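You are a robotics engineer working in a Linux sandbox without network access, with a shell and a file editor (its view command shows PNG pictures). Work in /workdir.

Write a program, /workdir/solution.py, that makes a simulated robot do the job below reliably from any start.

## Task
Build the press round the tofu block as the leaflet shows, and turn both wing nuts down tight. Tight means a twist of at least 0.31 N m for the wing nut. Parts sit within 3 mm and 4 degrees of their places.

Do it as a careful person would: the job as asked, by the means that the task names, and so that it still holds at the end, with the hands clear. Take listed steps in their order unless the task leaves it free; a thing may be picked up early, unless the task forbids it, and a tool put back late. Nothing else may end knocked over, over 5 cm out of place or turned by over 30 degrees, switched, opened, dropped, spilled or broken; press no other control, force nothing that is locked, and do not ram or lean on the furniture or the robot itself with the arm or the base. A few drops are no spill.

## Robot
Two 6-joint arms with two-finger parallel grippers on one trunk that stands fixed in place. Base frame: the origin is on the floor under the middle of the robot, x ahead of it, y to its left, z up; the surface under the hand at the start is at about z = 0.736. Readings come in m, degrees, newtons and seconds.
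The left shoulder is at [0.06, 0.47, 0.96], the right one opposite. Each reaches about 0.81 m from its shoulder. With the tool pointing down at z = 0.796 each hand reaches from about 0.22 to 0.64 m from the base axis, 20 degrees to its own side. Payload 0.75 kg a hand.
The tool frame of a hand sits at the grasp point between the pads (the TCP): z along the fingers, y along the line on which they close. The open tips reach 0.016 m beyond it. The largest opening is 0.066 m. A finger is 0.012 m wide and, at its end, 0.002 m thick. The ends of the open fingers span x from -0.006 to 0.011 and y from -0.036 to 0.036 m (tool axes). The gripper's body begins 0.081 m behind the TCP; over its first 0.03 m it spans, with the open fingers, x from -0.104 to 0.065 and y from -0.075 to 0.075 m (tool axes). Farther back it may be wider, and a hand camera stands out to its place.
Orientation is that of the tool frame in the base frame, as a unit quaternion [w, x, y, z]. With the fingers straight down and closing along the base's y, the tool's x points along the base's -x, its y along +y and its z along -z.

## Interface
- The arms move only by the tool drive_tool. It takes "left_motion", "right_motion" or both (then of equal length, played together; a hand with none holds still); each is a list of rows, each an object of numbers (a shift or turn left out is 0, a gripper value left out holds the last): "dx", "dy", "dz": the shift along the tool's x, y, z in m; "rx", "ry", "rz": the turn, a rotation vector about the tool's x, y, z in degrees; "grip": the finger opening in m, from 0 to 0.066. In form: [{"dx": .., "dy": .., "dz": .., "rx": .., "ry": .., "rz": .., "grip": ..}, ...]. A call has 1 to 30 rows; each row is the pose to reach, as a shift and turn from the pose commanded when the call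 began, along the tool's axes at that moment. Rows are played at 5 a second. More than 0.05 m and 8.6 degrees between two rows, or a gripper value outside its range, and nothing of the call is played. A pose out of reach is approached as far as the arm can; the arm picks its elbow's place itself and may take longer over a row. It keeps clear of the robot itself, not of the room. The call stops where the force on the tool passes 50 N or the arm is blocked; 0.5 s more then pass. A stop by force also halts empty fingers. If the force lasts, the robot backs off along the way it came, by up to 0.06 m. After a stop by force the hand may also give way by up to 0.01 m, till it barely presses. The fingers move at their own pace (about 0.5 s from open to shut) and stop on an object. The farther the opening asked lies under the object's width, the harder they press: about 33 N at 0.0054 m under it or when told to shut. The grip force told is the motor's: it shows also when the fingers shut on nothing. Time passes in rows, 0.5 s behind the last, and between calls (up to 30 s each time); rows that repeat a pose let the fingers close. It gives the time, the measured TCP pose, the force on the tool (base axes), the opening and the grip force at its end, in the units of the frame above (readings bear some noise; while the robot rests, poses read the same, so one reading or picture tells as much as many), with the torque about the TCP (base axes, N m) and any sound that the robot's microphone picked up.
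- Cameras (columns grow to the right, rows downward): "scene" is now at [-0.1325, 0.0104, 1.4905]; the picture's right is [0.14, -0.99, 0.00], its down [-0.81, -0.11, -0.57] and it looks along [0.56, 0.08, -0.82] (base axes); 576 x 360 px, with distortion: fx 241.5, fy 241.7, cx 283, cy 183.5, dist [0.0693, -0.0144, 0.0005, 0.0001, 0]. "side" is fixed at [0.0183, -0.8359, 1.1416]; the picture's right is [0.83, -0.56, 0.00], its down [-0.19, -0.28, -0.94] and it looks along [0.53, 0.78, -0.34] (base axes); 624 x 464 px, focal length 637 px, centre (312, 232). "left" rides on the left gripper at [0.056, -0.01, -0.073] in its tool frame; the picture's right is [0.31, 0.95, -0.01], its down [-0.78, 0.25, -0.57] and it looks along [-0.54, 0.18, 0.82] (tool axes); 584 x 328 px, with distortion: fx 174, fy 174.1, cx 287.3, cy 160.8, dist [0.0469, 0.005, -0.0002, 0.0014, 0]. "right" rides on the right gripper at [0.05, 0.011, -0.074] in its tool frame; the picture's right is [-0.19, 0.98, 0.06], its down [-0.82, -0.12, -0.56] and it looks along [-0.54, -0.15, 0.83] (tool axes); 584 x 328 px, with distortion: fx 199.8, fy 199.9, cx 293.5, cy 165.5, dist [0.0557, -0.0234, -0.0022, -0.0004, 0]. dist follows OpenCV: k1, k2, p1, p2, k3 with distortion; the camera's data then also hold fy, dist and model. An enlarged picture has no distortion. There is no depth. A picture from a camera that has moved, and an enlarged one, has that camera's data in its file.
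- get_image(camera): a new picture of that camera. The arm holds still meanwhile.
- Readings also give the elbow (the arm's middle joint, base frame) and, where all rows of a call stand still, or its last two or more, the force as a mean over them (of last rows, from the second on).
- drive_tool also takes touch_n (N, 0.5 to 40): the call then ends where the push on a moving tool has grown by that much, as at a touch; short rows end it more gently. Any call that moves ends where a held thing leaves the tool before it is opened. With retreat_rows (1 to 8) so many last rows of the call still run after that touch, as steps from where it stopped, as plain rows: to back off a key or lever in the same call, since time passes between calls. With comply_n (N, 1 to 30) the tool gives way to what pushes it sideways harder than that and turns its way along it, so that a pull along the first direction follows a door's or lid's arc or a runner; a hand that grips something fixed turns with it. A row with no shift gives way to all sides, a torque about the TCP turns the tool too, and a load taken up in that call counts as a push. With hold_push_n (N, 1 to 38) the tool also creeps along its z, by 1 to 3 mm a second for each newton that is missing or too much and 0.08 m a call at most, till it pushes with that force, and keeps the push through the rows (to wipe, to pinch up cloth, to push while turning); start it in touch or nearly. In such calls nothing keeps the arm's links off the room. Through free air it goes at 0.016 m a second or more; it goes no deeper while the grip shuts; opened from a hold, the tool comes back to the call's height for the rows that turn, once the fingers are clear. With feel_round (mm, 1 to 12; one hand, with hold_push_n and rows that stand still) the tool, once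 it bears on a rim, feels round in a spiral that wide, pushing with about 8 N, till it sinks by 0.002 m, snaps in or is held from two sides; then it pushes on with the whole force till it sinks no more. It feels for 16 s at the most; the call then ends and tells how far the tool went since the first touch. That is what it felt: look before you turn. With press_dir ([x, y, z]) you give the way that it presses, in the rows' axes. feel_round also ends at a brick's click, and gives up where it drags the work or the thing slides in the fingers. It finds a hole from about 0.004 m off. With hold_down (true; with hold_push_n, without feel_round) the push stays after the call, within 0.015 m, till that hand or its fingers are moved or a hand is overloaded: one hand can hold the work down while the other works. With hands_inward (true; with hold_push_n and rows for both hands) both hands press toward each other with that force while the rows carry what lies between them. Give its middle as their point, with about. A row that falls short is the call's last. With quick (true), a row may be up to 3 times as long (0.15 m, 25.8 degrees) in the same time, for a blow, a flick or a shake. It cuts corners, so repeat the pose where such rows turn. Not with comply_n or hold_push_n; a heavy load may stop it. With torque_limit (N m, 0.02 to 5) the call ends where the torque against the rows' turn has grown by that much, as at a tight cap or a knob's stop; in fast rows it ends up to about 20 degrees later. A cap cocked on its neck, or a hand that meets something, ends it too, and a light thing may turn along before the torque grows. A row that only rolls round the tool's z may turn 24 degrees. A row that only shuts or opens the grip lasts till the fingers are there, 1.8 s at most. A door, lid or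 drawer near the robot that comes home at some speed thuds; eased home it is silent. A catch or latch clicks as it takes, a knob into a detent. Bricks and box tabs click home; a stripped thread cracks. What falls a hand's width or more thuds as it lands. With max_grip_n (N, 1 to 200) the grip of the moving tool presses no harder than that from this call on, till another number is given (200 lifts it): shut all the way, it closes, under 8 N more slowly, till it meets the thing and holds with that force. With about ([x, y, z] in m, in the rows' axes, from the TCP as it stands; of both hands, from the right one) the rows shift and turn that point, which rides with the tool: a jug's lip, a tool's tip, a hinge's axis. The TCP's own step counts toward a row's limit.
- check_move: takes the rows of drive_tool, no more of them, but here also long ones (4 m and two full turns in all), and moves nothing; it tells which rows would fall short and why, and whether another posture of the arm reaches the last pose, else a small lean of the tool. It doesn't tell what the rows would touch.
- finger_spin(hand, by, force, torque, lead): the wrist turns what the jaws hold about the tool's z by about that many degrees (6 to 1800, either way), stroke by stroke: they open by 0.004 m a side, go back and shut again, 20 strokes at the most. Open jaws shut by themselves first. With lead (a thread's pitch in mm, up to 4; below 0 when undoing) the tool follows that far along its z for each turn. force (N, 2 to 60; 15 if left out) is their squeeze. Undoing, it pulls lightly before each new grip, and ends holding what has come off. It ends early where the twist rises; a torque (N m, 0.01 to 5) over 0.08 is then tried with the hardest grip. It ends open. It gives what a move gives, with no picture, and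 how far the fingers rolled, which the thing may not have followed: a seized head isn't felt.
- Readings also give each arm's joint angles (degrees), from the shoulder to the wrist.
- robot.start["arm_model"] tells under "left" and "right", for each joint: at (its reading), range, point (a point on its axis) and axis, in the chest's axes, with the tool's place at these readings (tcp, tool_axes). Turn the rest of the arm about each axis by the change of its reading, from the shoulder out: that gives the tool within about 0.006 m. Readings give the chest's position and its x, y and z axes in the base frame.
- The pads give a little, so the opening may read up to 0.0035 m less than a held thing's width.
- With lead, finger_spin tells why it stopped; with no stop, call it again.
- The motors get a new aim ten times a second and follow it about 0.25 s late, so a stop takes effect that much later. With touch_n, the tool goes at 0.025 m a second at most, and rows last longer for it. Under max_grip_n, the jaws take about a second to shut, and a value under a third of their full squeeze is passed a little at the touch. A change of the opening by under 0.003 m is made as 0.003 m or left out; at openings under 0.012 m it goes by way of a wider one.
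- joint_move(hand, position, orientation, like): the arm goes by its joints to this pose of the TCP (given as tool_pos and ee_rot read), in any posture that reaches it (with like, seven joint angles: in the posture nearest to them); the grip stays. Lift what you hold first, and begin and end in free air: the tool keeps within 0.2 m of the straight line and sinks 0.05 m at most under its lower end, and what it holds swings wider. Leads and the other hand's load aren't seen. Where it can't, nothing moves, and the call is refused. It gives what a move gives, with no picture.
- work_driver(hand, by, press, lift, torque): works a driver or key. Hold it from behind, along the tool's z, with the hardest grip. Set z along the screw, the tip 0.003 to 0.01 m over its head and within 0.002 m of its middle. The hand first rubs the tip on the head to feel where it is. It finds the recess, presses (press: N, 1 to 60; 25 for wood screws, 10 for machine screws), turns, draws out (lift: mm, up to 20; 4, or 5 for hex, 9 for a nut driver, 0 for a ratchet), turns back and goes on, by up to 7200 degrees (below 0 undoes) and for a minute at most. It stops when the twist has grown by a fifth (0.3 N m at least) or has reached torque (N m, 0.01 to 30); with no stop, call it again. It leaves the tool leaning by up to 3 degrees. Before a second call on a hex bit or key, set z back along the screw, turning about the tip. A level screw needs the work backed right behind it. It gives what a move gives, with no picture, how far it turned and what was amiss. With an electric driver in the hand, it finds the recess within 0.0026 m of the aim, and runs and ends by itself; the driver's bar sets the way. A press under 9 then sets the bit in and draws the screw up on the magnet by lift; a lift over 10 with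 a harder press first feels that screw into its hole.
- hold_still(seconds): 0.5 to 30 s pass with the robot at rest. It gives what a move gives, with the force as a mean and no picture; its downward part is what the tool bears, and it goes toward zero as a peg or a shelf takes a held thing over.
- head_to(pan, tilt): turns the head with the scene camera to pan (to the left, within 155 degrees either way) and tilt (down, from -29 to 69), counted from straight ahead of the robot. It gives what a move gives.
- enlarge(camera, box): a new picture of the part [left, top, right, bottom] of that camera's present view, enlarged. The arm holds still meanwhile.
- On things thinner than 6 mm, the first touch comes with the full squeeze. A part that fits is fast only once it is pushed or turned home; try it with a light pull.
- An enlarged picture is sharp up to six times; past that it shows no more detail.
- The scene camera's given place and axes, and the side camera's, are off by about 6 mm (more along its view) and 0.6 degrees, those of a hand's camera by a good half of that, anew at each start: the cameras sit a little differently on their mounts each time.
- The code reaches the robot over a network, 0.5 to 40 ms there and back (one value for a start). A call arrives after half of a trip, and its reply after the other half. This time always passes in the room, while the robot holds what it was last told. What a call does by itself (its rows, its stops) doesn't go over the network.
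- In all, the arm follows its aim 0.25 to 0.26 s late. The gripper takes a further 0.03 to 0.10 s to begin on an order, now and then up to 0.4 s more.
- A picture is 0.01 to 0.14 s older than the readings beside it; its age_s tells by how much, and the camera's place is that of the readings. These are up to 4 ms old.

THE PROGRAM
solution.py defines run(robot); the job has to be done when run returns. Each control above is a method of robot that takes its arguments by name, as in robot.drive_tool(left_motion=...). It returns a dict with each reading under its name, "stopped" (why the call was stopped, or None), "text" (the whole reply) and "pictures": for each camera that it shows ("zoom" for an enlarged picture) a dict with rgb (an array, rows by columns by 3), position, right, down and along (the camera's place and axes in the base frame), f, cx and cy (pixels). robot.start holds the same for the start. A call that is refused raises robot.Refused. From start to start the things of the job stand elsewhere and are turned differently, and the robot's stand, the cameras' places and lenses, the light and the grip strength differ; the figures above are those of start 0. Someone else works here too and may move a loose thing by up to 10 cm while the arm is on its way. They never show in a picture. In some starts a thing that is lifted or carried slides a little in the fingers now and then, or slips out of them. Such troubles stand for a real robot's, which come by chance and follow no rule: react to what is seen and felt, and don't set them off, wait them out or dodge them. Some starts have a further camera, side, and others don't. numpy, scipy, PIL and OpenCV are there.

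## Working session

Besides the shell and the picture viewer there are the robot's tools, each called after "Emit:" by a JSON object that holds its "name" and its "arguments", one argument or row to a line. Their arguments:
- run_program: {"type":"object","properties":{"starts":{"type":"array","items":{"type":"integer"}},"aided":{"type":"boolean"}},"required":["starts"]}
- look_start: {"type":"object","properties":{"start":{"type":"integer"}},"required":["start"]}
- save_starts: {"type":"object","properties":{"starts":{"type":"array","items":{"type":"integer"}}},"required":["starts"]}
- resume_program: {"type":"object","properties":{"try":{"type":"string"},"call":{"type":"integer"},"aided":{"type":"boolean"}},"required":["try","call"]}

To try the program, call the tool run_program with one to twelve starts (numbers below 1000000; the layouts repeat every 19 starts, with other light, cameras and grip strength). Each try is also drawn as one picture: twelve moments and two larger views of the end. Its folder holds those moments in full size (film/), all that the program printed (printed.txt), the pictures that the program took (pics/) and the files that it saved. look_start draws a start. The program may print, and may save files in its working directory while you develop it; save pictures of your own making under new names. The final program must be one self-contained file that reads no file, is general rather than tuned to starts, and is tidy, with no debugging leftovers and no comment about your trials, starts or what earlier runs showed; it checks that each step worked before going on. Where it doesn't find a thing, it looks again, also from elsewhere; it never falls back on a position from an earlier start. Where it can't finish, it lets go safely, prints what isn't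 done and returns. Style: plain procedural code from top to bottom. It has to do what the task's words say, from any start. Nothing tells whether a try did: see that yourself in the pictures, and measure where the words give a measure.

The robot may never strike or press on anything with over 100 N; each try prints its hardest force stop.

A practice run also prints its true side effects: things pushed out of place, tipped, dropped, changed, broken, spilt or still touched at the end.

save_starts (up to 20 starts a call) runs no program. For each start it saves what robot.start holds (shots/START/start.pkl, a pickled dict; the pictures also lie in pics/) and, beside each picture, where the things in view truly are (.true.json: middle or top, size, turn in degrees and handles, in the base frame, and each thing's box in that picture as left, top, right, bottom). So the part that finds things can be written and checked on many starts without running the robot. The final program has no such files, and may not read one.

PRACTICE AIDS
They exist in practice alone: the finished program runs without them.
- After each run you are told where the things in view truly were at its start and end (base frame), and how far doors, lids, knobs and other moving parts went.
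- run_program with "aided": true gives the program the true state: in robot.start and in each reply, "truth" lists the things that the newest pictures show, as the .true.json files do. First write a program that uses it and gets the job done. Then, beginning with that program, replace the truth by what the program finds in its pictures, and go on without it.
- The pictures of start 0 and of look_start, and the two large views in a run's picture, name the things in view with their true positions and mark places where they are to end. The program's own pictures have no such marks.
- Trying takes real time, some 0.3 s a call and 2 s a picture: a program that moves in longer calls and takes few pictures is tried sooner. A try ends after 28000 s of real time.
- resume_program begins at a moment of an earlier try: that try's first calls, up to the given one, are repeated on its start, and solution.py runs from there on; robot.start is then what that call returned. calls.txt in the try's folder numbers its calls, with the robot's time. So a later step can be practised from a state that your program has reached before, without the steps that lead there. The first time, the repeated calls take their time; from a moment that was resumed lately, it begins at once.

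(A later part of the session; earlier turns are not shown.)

```bash
cd /workdir && cat src/f_motion.py && cat src/i_steps.py
```

```text
# ---------------------------------------------------------------- moving the arms
# A joint comes to rest short of its command, by an amount that depends on the way it went. The command leads by that.

SIDES = ("left", "right")
OPEN, HOVER = 0.066, 0.035
WEIGHTS = {"tofu": 2.5, "plate": 0.8, "bar": 0.8, "wide side": 0.5, "wide end": 0.3, "narrow side": 0.25}


def new_arm(start, side):
    model = start["arm_model"][side]
    chest = shift(start["chest position"])
    chest[:3, :3] = np.transpose(start["chest axes"])
    tool = shift(model["tcp"])
    tool[:3, :3] = Rotation.from_matrix(np.transpose(model["tool_axes"])).as_matrix()
    arm = dict(side=side, shoulder=carry_points(chest, model["point"][1]), error=0 * ERROR_SPREAD,
               doubt=np.diag(ERROR_SPREAD ** 2), mount=inverse(chest @ tool) @ camera_pose(start["pictures"][side]),
               grey=table_grey(start["pictures"][side]), learned=np.zeros((2, 6)), grip=OPEN, held=None)
    note_readings(arm, start)
    return arm


def note_readings(arm, reply):
    side = arm["side"]
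    arm["angles"] = reply[side + "_joint angles"]
    sense = -1 if side == "left" else 1
    joints = np.delete(arm["angles"], 2) * [sense, 1, 1, sense, 1, sense] * DEG
    frames = arm_frames(arm, joints)
    place = frames[-1, :3, 3]
    rates = np.cross(np.einsum("nij,nj->ni", frames[:-1, :3, :3], JOINT_AXES), place - frames[:-1, :3, 3]).T
    arm["joints"] = joints + np.linalg.pinv(rates) @ (reply[side + "_tool_pos"] - place)
    arm["opening"] = reply[side + "_width"]
    arm["twist"] = float(frames[-1, :3, 2] @ reply[side + "_ft_torque"])


def leads(arm, joints):
    """By how much the command must lead each joint when it falls (first row) and when it grows (second row)."""
    forearm = FOREARM * np.sin(joints[1] + joints[2])
    radius = UPPER_ARM * np.sin(joints[1] + UPPER_ARM_LEAN) + forearm
    usual = [[-0.3, -4.2 * radius, -3.3 * forearm, -0.07, -0.3, -0.2], [0.3, -0.45, -0.1, 0.07, -0.15, 0.2]]
    weight = WEIGHTS.get(arm["held"]["kind"], 0) if arm["held"] else 0
    return (usual - 0.4 * weight * np.r_[0, radius, forearm, 0, 0, 0]) * DEG + arm["learned"]


def take_command(cell, arm):
    """Commands the arm to stay where it is, so that its command is known."""
    arm["command"] = arm["joints"] + leads(arm, arm["joints"]).mean(0)
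    pose = arm_frames(arm, arm["command"])[-1]
    orientation = np.roll(Rotation.from_matrix(pose[:3, :3]).as_quat(), 1)
    try:
        note_readings(arm, cell["robot"].joint_move(hand=arm["side"], position=pose[:3, 3].tolist(),
                                                    orientation=orientation.tolist(), like=arm["angles"]))
    except cell["robot"].Refused:
        arm["command"] = arm["joints"]


def play(cell, tracks, **options):
    """Plays rows of joint commands, given as (arm, rows) for one arm or both. Rows that are too long are split."""
    tracks = [(arm, np.r_[[arm["command"]], commands]) for arm, commands in tracks]
    marks = np.r_[0, np.cumsum(np.ceil(np.max([row_counts(arm, commands, 0.048) for arm, commands in tracks], 0)))]
    for first in range(1, int(marks[-1]) + 1, 30):
        motions = {}
        for arm, commands in tracks:
            origin = inverse(arm_frames(arm, arm["command"])[-1])
            motions[arm["side"] + "_motion"] = rows = []
            for command in interpolate(np.arange(first, marks[-1] + 1)[:30], marks, commands):
                step = origin @ arm_frames(arm, command)[-1]
                values = np.r_[step[:3, 3], turn_vector(step) / DEG, arm["grip"]]
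                rows.append(dict(zip(("dx", "dy", "dz", "rx", "ry", "rz", "grip"), values.tolist())))
                arm["command"] = command
        reply = cell["robot"].drive_tool(**motions, **options)
        for arm in cell["arms"]:
            note_readings(arm, reply)
        if reply["stopped"] or "out of reach" in reply["text"]:
            for arm in cell["arms"]:
                take_command(cell, arm)
            raise Failed(reply["stopped"] or "a hand could not reach its aim")


def row_counts(arm, path, pace):
    """How many rows each leg of a joint path takes at so many metres a row. A hand that only rolls may go faster."""
    poses = [arm_frames(arm, joints)[-1] for joints in path]
    steps = np.array([difference(a, b) for a, b in zip(poses, poses[1:])])
    fastest = 7.5 * DEG + 0.2 * pace if np.ptp(path[:, :5], axis=0).any() else 20 * DEG
    turns = np.linalg.norm(steps[:, 3:], axis=1) / min(fastest, pace / 0.12)
    return np.maximum(np.linalg.norm(steps[:, :3], axis=1) / pace, turns) + 1e-6


def follow(cell, paths, pace, learn=True):
    """Moves through joint readings, given as (arm, path) for one arm or both, easing in and out."""
    legs = len(paths[0][1])
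    marks = np.linspace(0, legs, legs * int(np.ceil(16 / legs)) + 1)
    fine = [interpolate(marks, np.arange(legs + 1), np.r_[[arm["joints"]], path]) for arm, path in paths]
    counts = np.max([row_counts(arm, path, pace) for (arm, _), path in zip(paths, fine)], 0)
    rows = int(counts.sum() + 3)
    speeds = np.minimum(np.minimum(np.arange(rows), np.arange(rows)[::-1]) + 1, 3)
    progress = np.r_[0, np.cumsum(speeds)] / speeds.sum() * counts.sum()
    tracks, ways = [], []
    for (arm, _), path in zip(paths, fine):
        aims = interpolate(progress, np.r_[0, np.cumsum(counts)], path)
        commands, way = [arm["command"]], np.zeros(6)
        for before, aim in zip(aims, aims[1:]):
            way = np.where(abs(aim - before) > 1e-7, np.sign(aim - before), way)
            commands.append(np.where(way == 0, commands[-1], aim + np.choose(way > 0, leads(arm, aim))))
        tracks.append((arm, commands[1:] + commands[-1:] * 2))
        ways.append(way)
    play(cell, tracks)
    if learn:
        for (arm, _), path, way in zip(paths, fine, ways):
            short = np.clip(path[-1] - arm["joints"], -DEG, DEG) * (way != 0)
            gain = 0.3 + np.r_[0.4, 0.4, 0.3, 0, 0, 0.15] * [way < 0, way > 0]
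            arm["learned"] = np.clip(arm["learned"] + gain * short, -2 * DEG, 2 * DEG)


def straight_path(arm, goal):
    pose = hand_pose(arm)
    path = joints_for(arm, np.array([between(pose, goal, share) for share in np.linspace(0, 1, 9)[1:]]))
    path[:, 5] = np.unwrap(np.r_[arm["joints"][5], path[:, 5]])[1:]
    return np.clip(path, LOWEST - 0.7 * DEG, HIGHEST + 0.7 * DEG)


def move_straight(cell, arm, goal, pace):
    follow(cell, [(arm, straight_path(arm, goal))], pace)


def rise(cell, arm):
    move_straight(cell, arm, shift(Z * HOVER) @ hand_pose(arm), 8 * MM)


def set_grip(cell, arm, opening, force=200):
    """Moves the fingers. A gentle squeeze is built up slowly, which takes some seconds."""
    arm["grip"] = float(np.clip(opening, 0, OPEN))
    for limit in [5] * 4 * (force < 10) + [force] * (3 if force < 10 else 1):
        play(cell, [(arm, [arm["command"]] * 4)], max_grip_n=limit)
        print('      grip', arm["opening"] / MM, cell["robot"].last[arm["side"] + "_gripper_force"]) if force < 10 else None


def weighed_misses(pose, goal, points):
    """How far points that ride with the tool are from their goals; height and slant count less than the rest."""
    shifts = (carry_points(goal, points) - carry_points(pose, points)) * [1, 1, 0.3]
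    return np.r_[shifts.ravel() / np.sqrt(len(points)), 0.02 * difference(pose, goal)[3:]]


def step_to(cell, arm, goal, points, in_air=True, press=0.0):
    """A short, exact move of points that ride with the tool. Stiff joints stay still where the wrist can make up.

    press is how much farther down the shoulder alone is sent.
    """
    joints = joints_for(arm, goal)
    joints[5] = arm["joints"][5] + wrap(joints[5] - arm["joints"][5])
    limited = np.clip(joints, LOWEST - 0.7 * DEG, HIGHEST + 0.7 * DEG)
    still = abs(limited - arm["joints"]) < np.r_[(0.15, 0, 0.7) if in_air else (0.4, 0, 1.5), 0, 0, 0] * DEG
    free = ~still & (limited == joints)
    joints = np.where(still, arm["joints"], limited)
    misses = [weighed_misses(true_pose(arm, joints + 1e-5 * way), goal, points) for way in np.eye(7, 6)]
    joints[free] += np.linalg.lstsq((misses[6] - np.array(misses[:6])[free]).T / 1e-5, misses[6])[0]
    joints[1] += press / length((goal[:3, 3] - arm["shoulder"])[:2])
    if abs(joints[1] - arm["joints"][1]) < 0.07 * DEG:
        joints[1] = arm["joints"][1]
    follow(cell, [(arm, [joints])], 4 * MM, in_air)


def level_misses(arm, goal, points, change=0):
    return (carry_points(goal, points) - carry_points(true_pose(arm, arm["joints"] + change), points))[:, :2]


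def steer(cell, arm, goal, points, keep, radius=0.0):
    """Brings points that ride with the tool over their goals by the wrist alone, by way of a circle if it has a radius.

    keep is the share of the joints' strain that is kept up against friction. With none, the wrist goes slack while
    the arm presses on.
    """
    misses = np.array([level_misses(arm, goal, points, 1e-5 * way).ravel() for way in np.eye(7, 6)[3:]])
    circle = np.r_[ring_ways(10 if radius else 1) * radius, np.zeros((2, 3))][:, :2]
    changes = (misses[3] + np.tile(circle, len(points))) @ np.linalg.pinv((misses[3] - misses[:3]) / 1e-5, 0.05)
    strain = np.clip(arm["command"] - arm["joints"], -DEG, DEG)
    eased = arm["joints"] + keep * strain + (1 - keep) * leads(arm, arm["joints"]).mean(0)
    play(cell, [(arm, np.r_[(eased if keep else arm["command"])[:3], eased[3:]] + np.c_[0 * changes, changes])])


def centre(cell, arm, goal, points, tolerance, keep):
    for _ in range(8):
        print('      centre', difference(goal, hand_pose(arm)) / U6, '%.1f' % (np.linalg.norm(level_misses(arm, goal, points), axis=1).max() / MM))
        if np.linalg.norm(level_misses(arm, goal, points), axis=1).max() < tolerance:
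            return
        steer(cell, arm, goal, points, keep)


def height_over(arm, goal, points):
    return (carry_points(hand_pose(arm), points) - carry_points(goal, points))[:, 2].mean()


def line_up(cell, arm, goal, points, tolerance, in_air=True):
    for _ in range(3):
        step_to(cell, arm, goal, points, in_air)
        if -1.5 * MM < height_over(arm, goal, points) < 2.5 * MM:
            break
    centre(cell, arm, goal, points, tolerance, 0.5)


def sink(cell, arm, goal, points, lowest_height=0.5 * MM):
    """Goes down till the points are that high over their goals or meet a light resistance. Gives their height."""
    wanted = height = height_over(arm, goal, points)
    while height > lowest_height and height - wanted < 3 * MM:
        wanted, likely = min(wanted, height + 1.2 * MM) - 2.2 * MM, height - 1.2 * MM
        step_to(cell, arm, shift(Z * likely) @ goal, points, False, likely - wanted)
        height = height_over(arm, goal, points)
        print('      sink %.1f' % (wanted / MM), difference(goal, hand_pose(arm)) / U6)
    return height


# ---------------------------------------------------------------- taking a part and setting it down

def grip_force(part):
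    return 9 if part["kind"] == "tofu" else 200


def part_ends(part):
    return np.array([-X, X]) * 0.8 * part["shape"]["corners"][:, 0].max()


def load_ends(arm):
    return carry_points(arm["hold"], part_ends(arm["held"]))


def see_load(cell, arm, factor=1):
    """Sees how the load sits in the fingers now; factor widens the search. Tells whether it was seen."""
    part, tool = arm["held"], hand_pose(arm)
    if part["kind"] == "tofu":
        part["shape"] = finished(tofu_shape(np.clip(arm["opening"] / cell["size"], 40, 50)), cell["size"])
    part["pose"] = tool @ arm["hold"]
    spread = factor * np.r_[1.5 * MM, 0.5 * MM, 1.5 * MM, 1 * DEG, 2.5 * DEG, 0.7 * DEG]
    seen = arm["opening"] > 1.5 * MM and look(cell, arm, part, spread, tool[:3, :3], carry_points(tool, Z * 0.012))
    arm["hold"] = inverse(hand_pose(arm)) @ part["pose"]
    return seen


def look_at_lying(cell, arm, part):
    """Sees where a part lies. Its turn doesn't show if it is round, and is then left as it was."""
    before, shape = dict(part), part["shape"]
    spread, axes = np.r_[3 * MM, 3 * MM, 0, 0, 0, 3 * DEG], part["pose"][:3, :3]
    if axes[2, 2] < 1 - 1e-9:
        spread = np.r_[1, 1, 1, 1 / shape["top"], 1 / shape["span"], 1 / shape["span"]] * 1.5 * MM
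    if not look(cell, arm, part, spread, axes):
        raise Failed(f"the {part['kind']} is not where it was")
    if part["kind"] == "collar":
        part["pose"] = part["pose"] @ turn(Z * yaw_of(inverse(part["pose"]) @ before["pose"]))
    if length(centre_of(part) - centre_of(before)) > 0.01:
        raise Failed(f"the {part['kind']} has been moved")


def close_round(cell, arm, part, grip, force):
    """Comes down from above the part and shuts the fingers on it."""
    goal, tips = part["pose"] @ grip["pose"], FINGERTIP + np.array([-Y, Y]) * grip["opening"] / 2
    for tolerance in (2.8 * MM, 4 * MM):
        line_up(cell, arm, shift(Z * min(grip["depth"] + 8 * MM, HOVER - 3 * MM)) @ goal, tips, 1.5 * MM)
        step_to(cell, arm, shift(Z * 5 * MM) @ goal, tips)
        sink(cell, arm, goal, tips, 1.2 * MM)
        centre(cell, arm, goal, tips, 1.2 * MM, 0.5)
        miss = difference(hand_pose(arm), goal)
        if length(miss[:3]) < tolerance:
            break
    else:
        raise Failed(f"the fingers did not get round the {part['kind']}")
    set_grip(cell, arm, 0, force)
    print('   pick miss', miss / U6, 'opening', arm["opening"] / MM, 'of', grip["width"] / MM)
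    if arm["opening"] < 0.8 * grip["width"] - 4 * MM:
        raise Failed(f"the fingers missed the {part['kind']}")
    arm.update(held=part, hold=inverse(hand_pose(arm)) @ part["pose"], taken_from=part["pose"])


def take_hold(cell, arm, part, grip, force):
    park(cell, arm)
    arm["grip"], cell["last grips"] = grip["opening"], [(part, grip["pose"])]
    travel(cell, arm, joints_for(arm, shift(Z * HOVER) @ part["pose"] @ grip["pose"]))
    look_at_lying(cell, arm, part)
    if not len(pick_options(cell, arm, part, subset(grip, None))["cost"]):
        raise Failed(f"the {part['kind']} has shifted")
    close_round(cell, arm, part, grip, force)


def check_load(cell, arm, factor=1):
    """Looks at the load, and fails if it has slid so far that the fingers barely have it."""
    if not see_load(cell, arm, factor):
        raise Failed(f"the {arm['held']['kind']} is not seen in the fingers")
    if carry_points(arm["taken_from"] @ inverse(arm["hold"]), FINGERTIP)[2] > arm["shallowest"]:
        raise Failed(f"the {arm['held']['kind']} has slid in the fingers")


def pick_up(cell, arm, part, grip):
    take_hold(cell, arm, part, grip, grip_force(part))
    arm["hold"] = inverse(grip["settled"]) @ grip["pose"] @ arm["hold"]
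    arm["shallowest"] = carry_points(part["pose"] @ grip["pose"], FINGERTIP)[2] + 0.5 * grip["depth"] + 2 * MM
    rise(cell, arm)
    forget_error(arm, LOCAL, 3)
    check_load(cell, arm, 2)


def let_go(cell, arm, hover=HOVER):
    """Stops pressing, opens the fingers as far as there is room, and draws them off along their faces."""
    part, pose = arm["held"], hand_pose(arm)
    slack = np.minimum(arm["command"], arm["joints"] + leads(arm, arm["joints"]).mean(0))
    play(cell, [(arm, [np.where(np.arange(6) == 1, slack, arm["command"])])])
    if part:
        part.update(pose=pose @ arm["hold"], shape=cell["shapes"].get(part["kind"], part["shape"]))
    openings = np.clip(arm["opening"] + np.r_[9, 26, 16, 12, 7] * MM, 0.013, OPEN)
    set_grip(cell, arm, openings[room_costs(arm, np.array([pose] * 5), openings, obstacles(cell), 0.012).argmin()])
    arm["held"] = None
    print('      opened', arm['opening'] / MM)
    move_straight(cell, arm, shift(hover * (Z - pose[2, 1] * pose[:3, 1])) @ pose, 5 * MM)
    forget_error(arm, LOCAL, 3)


def set_down(cell, arm, spot):
    travel(cell, arm, np.clip(joints_for(arm, shift(Z * HOVER) @ spot @ inverse(arm["hold"])), LOWEST, HIGHEST))
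    see_load(cell, arm, 2)
    goal, ends = spot @ inverse(arm["hold"]), load_ends(arm)
    line_up(cell, arm, shift(Z * 8 * MM) @ goal, ends, 2 * MM)
    sink(cell, arm, goal, ends, 0)
    let_go(cell, arm)


def free_spot(cell, arm, near):
    """Where to leave the load near that pose, the tofu on its dish, and whether it comes to stand there."""
    part, tool, best = arm["held"], inverse(arm["hold"]), (np.inf, arm["taken_from"], False)
    rests, extras = rest_options(arm, part, tool[None], np.array([arm["opening"]]), 65)
    for (extra, rest), yaw in itertools.product(sorted(zip(extras[:, 0], rests), key=lambda pair: pair[0]), (0, np.pi)):
        if extra + 2 < best[0]:
            part["pose"] = level_pose(np.r_[near[:2, 3], 0], yaw_of(near) + yaw) @ rest
            on_dish = [dish["pose"] @ level_pose(Z * (DISH_FLOOR * MM - TABLE), yaw) @ rest
                       for dish in parts_of(cell, "dish") if part["kind"] == "tofu"]
            spots = np.reshape(on_dish + list(free_motions(cell, [part]) @ part["pose"]), (-1, 4, 4))
            costs = extra + hand_costs(arm, spots @ tool, arm["opening"] + 0.01, obstacles(cell, part), 7 * MM)
            costs[1:] += 20 * len(on_dish)
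            costs += np.linalg.norm((spots - near)[:, :2, ::3], axis=1) @ [0.3, 3] * (10 if near[2, 2] > 0.9 else 1)
            best = min([best] + [(cost, spot, extra < 10) for cost, spot in zip(costs, spots)], key=lambda one: one[0])
    print('   spot', best[0], best[2], (best[1][:3, 3] - Z * TABLE) / MM, Rotation.from_matrix(best[1][:3, :3]).as_euler('ZYX') / DEG)
    return best[1:]


def put_away(cell, arm, near):
    part = arm["held"]
    spot, stands = free_spot(cell, arm, near)
    set_down(cell, arm, spot)
    if stands:
        spot = level_pose(np.r_[spot[:2, 3], lowest(part["shape"], spot)], yaw_of(spot))
    part["pose"] = shift((centre_of(part) - centre_of(dict(part, pose=spot))) * [1, 1, 0]) @ spot


def stage(cell, plan):
    """Slides or carries a part to another spot on the table."""
    arm, part, grip, spot = plan["arm"], plan["part"], plan["grip"], plan["spot"]
    if plan["slide"]:
        take_hold(cell, arm, part, grip, min(grip_force(part), 20))
        part.setdefault("home", part["pose"])
        offsets = [inverse(part["pose"]) @ other["pose"] for other in plan["group"]]
        follow(cell, [(arm, joints_for(arm, shift(Z * MM) @ plan["tools"]))], 6 * MM, False)
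        let_go(cell, arm)
        set_poses(plan["group"], twist(difference(spot, part["pose"]) * [1, 1, 0, 0, 0, 1], spot[:3, 3]) @ spot @ offsets)
    else:
        pick_up(cell, arm, part, grip)
        put_away(cell, arm, spot)
    review(cell)


def press_on(cell, arm, part, tool):
    """Presses the shut fingertips on the part, in that pose of the tool."""
    park(cell, arm)
    arm["grip"], touch = 0.0, inverse(part["pose"]) @ tool
    cell["last grips"] = [(part, touch)]
    travel(cell, arm, joints_for(arm, shift(Z * 0.015) @ tool))
    look_at_lying(cell, arm, part)
    goal = part["pose"] @ touch
    line_up(cell, arm, shift(Z * 7 * MM) @ goal, [FINGERTIP], 1.5 * MM)
    sink(cell, arm, goal, [FINGERTIP], -2 * MM)
    step_to(cell, arm, hand_pose(arm), [FINGERTIP], False, 0.027 * length((goal[:3, 3] - arm["shoulder"])[:2]) ** 2)
    print('   pressing', difference(goal, hand_pose(arm)) / U6, cell['robot'].last[arm['side'] + '_contact_force'])


def drag(cell, plan):
    arm, part = plan["arm"], plan["part"]
    press_on(cell, arm, part, plan["tool"])
    path = straight_path(arm, plan["drag"] @ hand_pose(arm))
    follow(cell, [(arm, path + np.eye(6)[1] * 1.2 * DEG)], 4 * MM, False)
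    part["pose"] = plan["drag"] @ part["pose"]
    rise(cell, arm)
    review(cell)
```

```bash
cd /workdir && export PYTHONPATH=$PYTHONPATH:/workdir && cat pd.py cr.py th.py x1.py s.py devlog.py && python pd.py '032*' | cut -c1-420 | head -60
```

```text
# pd.py run : plate offset (own measure) per stroke
import sys,glob,re
for d in sorted(glob.glob('runs/'+sys.argv[1])):
    out=[]; 
    for l in open(d+'/out.txt'):
        w=l.split()
        if l.startswith('  STROKE'):
            a,b=[float(x.strip('*')) for x in w[2:4]]; m=(a+b)/2; tag=('%.1f/%+.1f'%(m,a-b) if m<1.5 else '')+('a' if '*' not in w[3] else 'b' if '*' not in w[2] else '')
        elif 'PUSHED' in l: tag='P'+w[1][0]+w[2]
        elif l.startswith('  PLATE'): out.append('%s(%.1f,%.1f)'%(tag,float(w[4]),float(w[5])))
    print(d[14:],*out)
# cr.py run starts... : plot of true offsets (base frame, x=world y, y=-world x) over time -> /tmp/m.png
import sys,numpy as np,cv2
from dev import loadlog
from scipy.ndimage import gaussian_filter1d as G
ims=[]
for st in sys.argv[2:]:
    L=loadlog('runs/%s_start%s'%(sys.argv[1],st)); S={}; t=0
    for n,kw,r in L:
        t=r.get('time',t); T=r.get('truth') or []; b=[x for x in T if x['name']=='press base']
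        if not(b and r['pictures']): continue
        b=b[0]; a=np.radians(b['yaw']%180)
        for x in T:
            d=(np.array(x['centre'])-b['centre'])*1e3; d=np.array([t,d[0]*np.cos(a)+d[1]*np.sin(a),-d[0]*np.sin(a)+d[1]*np.cos(a),(x['foot_top_z'][0]-b['foot_top_z'][0])*1e3])
            k=x['name']
            if k=='wing nut' and abs(abs(d[1])-103)<14 and abs(d[2])<4: S.setdefault(k+'+-'[int(d[1]<0)],[]).append(d)
            elif abs(d[1:3]).max()<8: S.setdefault(k,[]).append(d)
    S={k:np.array(v) for k,v in S.items()}; t0=S['pressing plate'][0,0]; W,H=760,170
    im=np.full((H,W,3),255,np.uint8); fx=lambda T:(T-t0)/(t-t0)*(W-10); fy=lambda v:H/2-v*20
    for v in range(-4,5): cv2.line(im,(0,int(fy(v))),(W,int(fy(v))),(150,)*3 if v%3==0 else (230,)*3)
    def line(T,v,c,w): cv2.polylines(im,[np.c_[fx(T),fy(v)].astype(np.int32)],False,c,w,cv2.LINE_AA)
    for k,cs,w in(('tofu block',((170,170,255),(255,200,150)),1),('cross bar',((0,140,255),(160,0,160)),1),('pressing plate',((0,0,220),(220,0,0)),2)):
        for i in(1,2): line(S[k][:,0],G(S[k][:,i],7,mode='nearest'),cs[i-1],w)
    for k in('wing nut+','wing nut-'):
        if k in S: line(S[k][:,0],(G(S[k][:,3],3)-S[k][-1,3])/2-4,(0,150,0) if '+' in k else (0,0,0),1)
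    cv2.putText(im,'%s  %d s'%(st,t-t0),(4,14),0,.5,(0,0,0)); ims.append(im)
if len(ims)%2: ims.append(0*ims[0])
cv2.imwrite('/tmp/m.png',np.vstack([np.hstack(ims[i:i+2]) for i in range(0,len(ims),2)]))
# th.py glob : thread phase of each nut from truth
import sys,re,numpy as np,pickle,glob
from dev import loadlog
for run in sorted(glob.glob('runs/'+sys.argv[1])):
    L={r['n']:r for n,k,r in loadlog(run)}; size=pickle.load(open(glob.glob(run+'/cell*')[0],'rb'))['size']
    D={'left':[],'right':[]}; first={}; pend=None
    def tr(n,side):
        T=sum((L[i].get('truth') or [] for i in(n,n-1,n-2)),[]); b=[t for t in T if t['name']=='press base'][0]
        t=[t for t in T if t['name']=='wing nut' and (t['centre'][1]>b['centre'][1])==(side=='left') and t['centre'][2]>b['centre'][2]]
        if t: return ((t[0]['foot_top_z'][0]+t[0]['foot_top_z'][1]+t[0]['centre'][2])/3-9.9*size-(b['foot_top_z'][0]+b['foot_top_z'][1]+b['centre'][2])/3-59*size)*1e3,t[0]['yaw']-b['yaw']
    for l in open(run+'/out.txt'):
        m=re.match(r'\s+\[(\d+)\] look',l)
        if m: n=int(m[1])
        if l.startswith('   start') and pend is None: pend=n
        m=re.match(r'\s+NUT h (\S+) (\w+)',l)
        if m:
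            if pend: first[m[2]]=tr(pend,m[2]); pend=None
            t=tr(n,m[2])
            if t: D[m[2]].append((*t,float(m[1])))
    out=[]
    for s,d in D.items():
        if len(d)<5: continue
        h,y,own=np.array(d).T; free=h>1.2
        ph=np.angle(np.exp(2j*np.pi*(h/1.25-y/360))[free].mean())/2/np.pi; R=abs(np.exp(2j*np.pi*(h/1.25-y/360))[free].mean())
        exact=1.25*(y/360+ph+np.round(h/1.25-y/360-ph)); t0=(first[s][1]-y[0]-150)%360+150
        out.append('%s phase %.2f R %.2f h1 %.2f turn %.0f h0 %.2f bias %.2f+-%.2f'%(s[0],ph%.5*1.25,R,exact[0],t0,exact[0]+t0/360*1.25,(own-exact)[free][2:].mean(),(own-exact)[free][2:].std()))
    print(run[14:].rjust(3),'%.3f'%(size*1e3),' | '.join(out))
T0=time.time()
def measure(cell,tag):
    B=cell['base']; v=[press_view(cell)]; press=press_parts(cell)
    refit(cell,v,press,2*MM,1.5*DEG)
    for i in range(2): fit(v,press[:4],[sliding(p,0.7*MM,0.6*DEG) for p in press[:4]],cell['parts'][:0]+press[4:])
    print('M',tag,'t%.0f'%cell['robot'].last['time'],'base %.1f %.1f %.1f'%(*B['pose'][:2,3]/MM,yaw_of(B['pose'])/DEG),*['%s %.2f %.2f'%(p['kind'],*((p['pose']-B['pose'])[:2,3]/MM)) for p in press[1:4]],'h %.1f'%(nut_height(cell,press[-1])/MM))
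MODE=dict(slow=0,roll=1); _sg=set_grip; _rh=roll_hands
def set_grip(cell,arm,opening,force=200):
    if MODE['slow'] and opening<0.02:
        w=(WING_SPAN if opening==0 else 16.5)*cell['size']
        for arm['grip'],limit in ((w+10*MM,200),(opening,5),(opening,5),(opening,200)):
            play(cell,[(arm,[arm['command']]*4)],max_grip_n=limit); print('      slow t%.1f'%cell['robot'].last['time'],arm['opening']/MM,cell['robot'].last[arm['side']+'_gripper_force'])
    else: _sg(cell,arm,opening,force)
def roll_hands(cell,nuts,heading,*a,**k):
    if 'torque_limit' in k and not MODE['roll']: return True
    return _rh(cell,nuts,heading,*a,**k)
def run(robot):
    import traceback
    global straighten
    for k in ('narrow side','wide end','wide side','narrow end'): del STEPS[k]
    STEPS['plate']=(STEPS['plate'][0],0,()); straighten=inspect
    for k in ('narrow side board','wide end board','wide side board','narrow end board'): del KIND[k]
    try:
        cell=begin(robot); bad=0
        while steps_left(cell)[0] not in('dish','tightening'):
            try: do_step(cell,steps_left(cell)[0],0); save(cell)
            except Failed as e:
                print('Trouble',e); bad+=1; recover(cell)
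                if bad>3: raise
            if len(cell['built'])>2: park(cell); measure(cell,'built%d'%len(cell['built']))
        inspect(cell); nuts=built_nuts(cell)
        for nut in nuts: reach_nut(cell,nut)
        for i in range(3): measure(cell,'rest')
        for slow,roll in [(0,0),(1,0)]*4+[(0,1),(1,1)]*4:
            MODE.update(slow=slow,roll=roll); turn_nuts(cell,nuts)
            for nut in nuts: look_at_nut(cell,nut,0.4)
            measure(cell,'slow%d_roll%d'%(slow,roll))
        for nut in nuts: rise(cell,nut['arm'])
    except Exception as e: print(traceback.format_exc()); say('EXC',repr(e)[:200])
    say('real %.0f'%(time.time()-T0))
T0=time.time(); _do_step=do_step; _run=run
def do_step(cell,*a):
    if time.time()-T0>5400: raise RuntimeError("dev time")
    _do_step(cell,*a); save(cell)
def run(robot):
    import traceback
    ROB[0]=Log(robot)
    try: _run(ROB[0]); truth(CELL[0],say)
    except Exception as e: print(traceback.format_exc()); say('EXC',repr(e)[:200])
    T=[l for l in open('out.txt') if l.startswith(('Trouble','Not done','The press'))]
    say('built',len(CELL[0]['built']),'real %.0f'%(time.time()-T0),*[l.strip()[:70] for l in T[-7:]])
import pickle, time
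np.set_printoptions(suppress=True, linewidth=200, precision=1)
U6=np.r_[[MM]*3,[DEG]*3]
class Log:
    def __init__(s, robot):
        s.robot=robot; s.start=robot.start; s.Refused=robot.Refused; s.n=globals().get('CALL',0); s.last=None
        s.f=open('log.pkl','wb'); s.rec('start',{},robot.start)
    def rec(s,name,kw,r):
        r=dict(r); r['n']=s.n; r['pictures']={k:{a:b for a,b in v.items() if a!='rgb'} for k,v in r.get('pictures',{}).items()}
        pickle.dump((name,kw,r),s.f); s.f.flush()
    def __getattr__(s,name):
        if name.startswith('__'): raise AttributeError(name)
        def f(**kw):
            s.n+=1
            r=getattr(s.robot,name)(**kw); s.rec(name,kw,r)
            if 'time' in r: s.last=r
            if r.get('stopped'): print('  [%d] STOP'%s.n,name,r['stopped'])
            snd=[k+': '+str(v) for k,v in r.items() if 'sound' in k.lower() or 'heard' in k.lower() or 'out of reach' in k]
            if snd: print('  [%d]'%s.n,snd)
            return r
        return f
import zlib, base64, builtins
_OUT=open('out.txt','w')
def print(*a): builtins.print(*a,file=_OUT,flush=True)
def say(*a): print(*a); builtins.print(*a)
_fit_hand=fit_hand; ROB=[None]; _make_view=make_view
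def make_view(picture,grey,pose,*a):
    v=_make_view(picture,grey,pose,*a); v['rgb']=undistorted(picture,pose)[0].clip(0,255).astype(np.uint8); return v
def _overlay(view,bodies,others):
    im=cv2.resize(view['rgb'],None,fx=2,fy=2,interpolation=cv2.INTER_CUBIC)
    s=visible_samples(view,list(bodies),list(others)+view.get('hiding',[]),5)
    for p,c in zip(s['pixel'],s['crease']):
        q=((p+0.5)*2-0.5).round().astype(int)
        im[max(q[1],0):q[1]+2,max(q[0],0):q[0]+2]=(0,255,255) if c else (255,0,255)
    return im
def fit_hand(arm,own,other,bodies,freedoms,others=()):
    P=true_pose(arm,own[0]['joints']); r=_fit_hand(arm,own,other,bodies,freedoms,others)
    if freedoms:
        n=ROB[0].n; t=freedoms[-1]['members'][0]
        for i,v in enumerate(own+other): cv2.imwrite('look%03d_%d.jpg'%(n,i),_overlay(v,bodies,others)[...,::-1])
        print('  [%d] look'%n,t['kind'],'m %.2f/%d'%(t['match'],t['seen']),'views',*['%.2f'%v['match'] for v in own+other],'hand',(difference(P,r[0])/U6).round(1),'moved',(freedoms[-1]['basis']@freedoms[-1]['amount']/U6).round(1))
    return r
KIND={'tofu block':'tofu','narrow side board':'narrow side','wide end board':'wide end','wide side board':'wide side','narrow end board':'narrow end','pressing plate':'plate','cross bar':'bar','press collar':'collar','wing nut':'nut'}
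def truth(cell,out=None):
    if 'truth' not in cell['robot'].start: return
    T=cell['robot'].get_image(camera='scene')['truth']; b=[t for t in T if t['name']=='press base']
    if not b: return
    B=inverse(level_pose(np.r_[b[0]['centre'][:2],b[0]['foot_top_z'][0]],b[0]['yaw']*DEG)); r=[]
    for t in T:
        k=KIND.get(t['name']); p=carry_points(B,np.r_[t['centre'][:2],t['foot_top_z'][0]])
        if k and abs(p[0])<.135 and abs(p[1])<.075:
            d,pl=min((((p-np.array(pl[:3])*cell['size'])/MM,pl) for pl in STEPS[k][0]),key=lambda d:length(d[0])); a=wrap(t['yaw']-b[0]['yaw']-pl[3],180)*(k not in('nut','collar'))
            r.append(''.join(w[0] for w in k.split())+(' %.1f'%length(d) if length(d)<2.3 and abs(a)<3 else ' !(%.1f %.1f %.1f %.0f)'%(*d,a)))
    (out or print)('   TRUE yaw',b[0]['yaw'],*r)
def save(cell):
    truth(cell)
    c={k:v for k,v in cell.items() if k not in('robot','shapes','press view')}; sh=[p.pop('shape') for p in cell['parts']]
    c['sizes']=[s['size'] for s in sh]
    open('cell%03d.pkl'%cell['robot'].n,'wb').write(pickle.dumps(c)); print('  checkpoint',cell['robot'].n)
    for p,s in zip(cell['parts'],sh): p['shape']=s
def reshape(cell):
    cell['shapes']=part_shapes(cell['size'])
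    for p,s in zip(cell['parts'],cell['sizes']): p['shape']=finished(dish_shape(),s) if p['kind']=='dish' else cell['shapes'][p['kind']]
_new_cell=new_cell; CELL=[None]
def new_cell(robot):
    if 'STATE' in globals():
        cell,pics=pickle.loads(zlib.decompress(base64.b64decode(STATE))); cell['robot']=robot; reshape(cell); cell.setdefault('rebuilt',False)
        robot.start=dict(robot.start,pictures={k:dict(v,rgb=np.zeros(v['rgb'],np.uint8)) for k,v in pics.items()})
    else: cell=_new_cell(robot)
    CELL[0]=cell; return cell
def begin(robot):
    robot=ROB[0]=Log(robot); cell=new_cell(robot)
    if not cell['fixtures']: survey(cell,0); save(cell)
    return cell
_tg=tumbled_guesses
def tumbled_guesses(views,shape,middle,known):
    open('near%03d.pkl'%ROB[0].n,'wb').write(zlib.compress(pickle.dumps(([{k:(x.astype(np.float16) if k in('tones','paints') else x) for k,x in v.items()} for v in views],shape,middle,known)),1)); _tg.views=views
    return _tg(views,shape,middle,known)
_fn=find_near
def find_near(cell,kind,spot):
    r=_fn(cell,kind,spot); print('  [%d] NEAR'%ROB[0].n,kind,spot/MM,r)
    if r:
        for i,v in enumerate(_tg.views): cv2.imwrite('near%03d_%d.jpg'%(ROB[0].n,i),_overlay(v,cell['parts'][-1:],cell['parts'][:-1])[...,::-1])
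    return r
def gd(g):
    P=g['pose']; z=P[:3,2]; return 'at %s tilt %.0f lean %.0f w%.0f o%.0f'%((carry_points(P,[.0027,0,.016])/MM).round(),np.arctan2(z[0],-z[2])/DEG,np.arcsin(z[1])/DEG,g['width']/MM,g['opening']/MM)
1 a(-0.2,-0.3) (-0.2,-0.8) b(-0.3,-0.7) b(-0.3,-0.6) a(-0.2,-0.5) b(-0.2,-0.6) (-0.1,-0.6) (-0.2,-0.6) (-0.2,-0.8) (-0.2,-1.3) (-0.2,-1.4) b(-0.2,-1.4) a(-0.2,-1.5) b(-0.2,-1.4) a(-0.2,-1.4) 1.3/-0.2(-0.2,-1.6) 0.5/-0.2(0.7,-1.1) -0.3/-0.1a(0.5,-1.3) -0.6/-0.9b(1.6,-1.0) -0.8/+0.0a(-0.2,-1.1) -1.1/-0.9b(-0.2,-0.9) -1.4/+0.3a(-0.3,-0.8) Pl3(-0.1,-0.8) Pr1(-0.2,-0.8) Pl0(-0.2,-0.8) Pr1(-0.2,-0.8)
58 a(-0.3,-0.6) (-0.3,-0.7) b(-0.3,-0.6) b(-0.2,-0.6) (-0.1,-0.6) (-0.2,-0.6) (-0.2,-1.1) (-0.3,-1.2) (-0.3,-1.7) (-0.3,-1.5) (-0.4,-1.9) (-0.3,-1.4) 1.1/+0.1(-0.3,-1.6) 0.4/-0.0(1.1,-1.7) -0.2/-0.1a(2.4,-2.5) Pr0(2.5,-2.5) 0.0/-0.3b(2.5,-2.0) Pl-0(2.4,-2.3) Pl0(2.5,-2.0) Pr-1(2.5,-2.1)
59 a(-0.4,-1.0) (-0.2,-1.2) b(-0.1,-1.4) (-0.2,-1.8) b(-0.5,-1.7) (-0.3,-1.9) (-0.4,-2.3) (-0.3,-2.4) (-0.3,-2.3) 0.9/-0.2(-0.3,-2.3) 0.3/-0.3(-0.4,-1.9) -0.3/-0.3b(0.1,-1.6) -0.5/+0.8a(0.6,-1.4) -0.9/-0.1(0.6,-1.7) Pr-1(0.3,-1.8) Pl0(0.3,-1.8) Pr-0(0.3,-1.8) Pl-0(0.3,-1.9)
6 (-0.3,0.3) b(-0.3,1.6) (-0.3,1.4) (-0.2,1.4) (-0.2,0.5) (-0.1,0.7) (-0.0,1.1) (0.0,0.9) (0.1,0.4) (0.1,0.5) (0.0,1.3) 1.4/-0.2(-0.1,1.0) 0.7/-0.4b(0.0,0.7) 0.7/+0.8a(0.1,0.7) 0.5/-0.4(0.2,1.0) Pl0(0.2,0.4) Pr1(0.2,-0.4) Pr1(0.1,-0.2) Pl0(0.1,-0.2)
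60 (-0.6,-1.9) b(-0.6,-1.8) (-0.4,-1.8) (-0.5,-1.9) b(-0.6,-2.0) (-0.5,-2.1) (-0.6,-2.0) (-0.6,-2.2) (-0.5,-2.3) (-0.6,-2.1) (-0.6,-2.3) (-0.7,-2.4) (-0.7,-2.7) 1.4/+0.2(-0.7,-2.7) 0.8/+0.1(-0.5,-2.6) 0.2/+0.1(-0.0,-2.0) -0.4/-0.0(0.1,-2.3) Pr-0(-0.0,-2.4) Pl-0(0.1,-2.7) Pr-0(0.0,-2.5) Pl0(0.0,-2.7)
61 a(0.4,0.4) (0.6,0.6) b(0.3,0.5) (0.3,0.6) (0.3,0.4) (0.3,0.2) (0.3,-0.1) (0.4,-0.4) (0.3,-0.6) (0.3,-0.7) 1.0/-0.2(0.3,-1.0) 0.4/-0.1(0.1,-0.6) -0.2/-0.2(-0.1,-0.5) Pl13(-0.1,-0.6) -0.2/-0.5b(-0.1,-0.9) Pl0(-0.1,-0.9) Pr4(-0.2,-0.5) Pl8(-0.1,-1.0) Pl-0(-0.2,-0.8) Pr-0(-0.2,-0.9)
76 b(-0.1,0.3) b(-0.2,-0.6) (-0.2,-0.8) (-0.2,-1.0) (-0.1,-0.7) (-0.1,-0.6) (-0.3,-0.6) (-0.2,-0.8) (-0.0,0.5) 1.2/-0.0(-0.0,0.8) 0.5/-0.0(0.7,1.2) -0.1/-0.1a(1.7,0.9) Pr-0(1.7,0.6) 0.1/-0.6b(1.8,0.7) Pl-0(1.7,0.6) Pr-0(1.7,0.6) Pl-0(1.6,0.6)
77 a(1.7,-1.3) a(1.6,-1.1) b(1.6,-1.2) b(1.6,-1.2) (1.6,-1.5) (1.7,-1.8) (1.7,-1.2) (1.9,-2.4) (2.0,-2.6) (1.9,-2.5) (1.9,-2.7) (2.0,-2.6) 1.5/-0.1(2.0,-2.8) 0.8/-0.2(1.5,-2.8) 0.2/-0.2(0.3,-2.7) -0.6/-0.5b(-0.6,-3.1) Pl-0(-0.8,-3.5) -0.1/+0.3a(-0.7,-3.3) Pr0(-0.7,-3.2) Pr0(-0.7,-3.2) Pl-0(-0.7,-3.2)
78 a(0.6,-0.8) b(0.6,-1.0) b(0.6,-0.9) (0.6,-1.0) b(0.7,-1.0) (0.7,-1.2) (0.7,-1.0) (0.8,-1.4) (0.9,-1.6) (0.8,-1.8) 0.8/-0.1(0.8,-1.9) 0.2/-0.3(0.9,-1.6) -0.3/-0.3(1.7,-1.7) Pr-1(1.6,-1.8) Pl0(1.7,-1.7) Pr-1(1.5,-1.8) Pl-0(1.8,-1.7)
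81 (-0.7,-1.0) (-0.4,-0.9) (-0.4,-1.0) b(-0.4,-1.0) a(-0.5,-1.0) b(-0.2,-0.9) (-0.4,-1.2) (-0.3,-1.4) (-0.4,-1.3) (-0.4,-1.4) (-0.6,-1.4) 1.2/-0.1(-0.6,-1.7) 0.6/-0.2(-0.3,-1.3) -0.0/-0.1(0.4,-0.8) -0.7/+0.0a(0.4,-1.3) -0.3/-0.3b(0.3,-1.1) Pl-0(0.3,-1.2) Pr0(0.3,-1.3) Pl-0(0.2,-1.3) Pr0(0.3,-1.2)
83 a(-0.7,-1.7) b(-0.8,-1.5) (-0.9,-1.5) b(-0.8,-1.6) a(-0.8,-1.7) b(-0.9,-1.7) (-0.9,-1.3) (-1.1,-0.9) (-1.1,-1.3) (-1.0,-1.4) (-1.0,-1.4) b(-0.9,-1.4) a(-0.9,-1.4) (-1.1,-1.7) b(-1.0,-1.3) 1.5/+0.7a(-1.0,-1.6) 1.2/-0.2b(-1.0,-1.6) 0.9/+0.7a(-1.2,-1.7) 0.6/-0.3b(-0.3,-1.4) 0.3/+0.8a(1.9,-1.0) -0.1/-0.2a(2.2,-1.1) Pr-0(2.3,-1.0) 0.2/-0.5b(2.3,-1.0) Pl-0(2.2,-1.0) Pl0(2.3,-1.0) Pr-1(2.2,-1.0)
84 (0.6,0.2) b(0.6,0.5) (0.4,0.4) b(0.4,0.6) a(0.5,0.2) b(0.4,0.6) (0.3,-0.1) (0.3,0.2) b(0.2,-0.6) a(0.2,-0.7) (0.3,-0.3) (0.3,-0.4) 1.1/-0.3(0.2,-0.6) 0.3/-0.2(0.3,-1.0) Pl20(0.3,-1.0) Pr13(0.2,-1.1) Pr8(0.2,-1.1) Pr1(0.2,-1.0) Pl5(0.3,-1.0)
```

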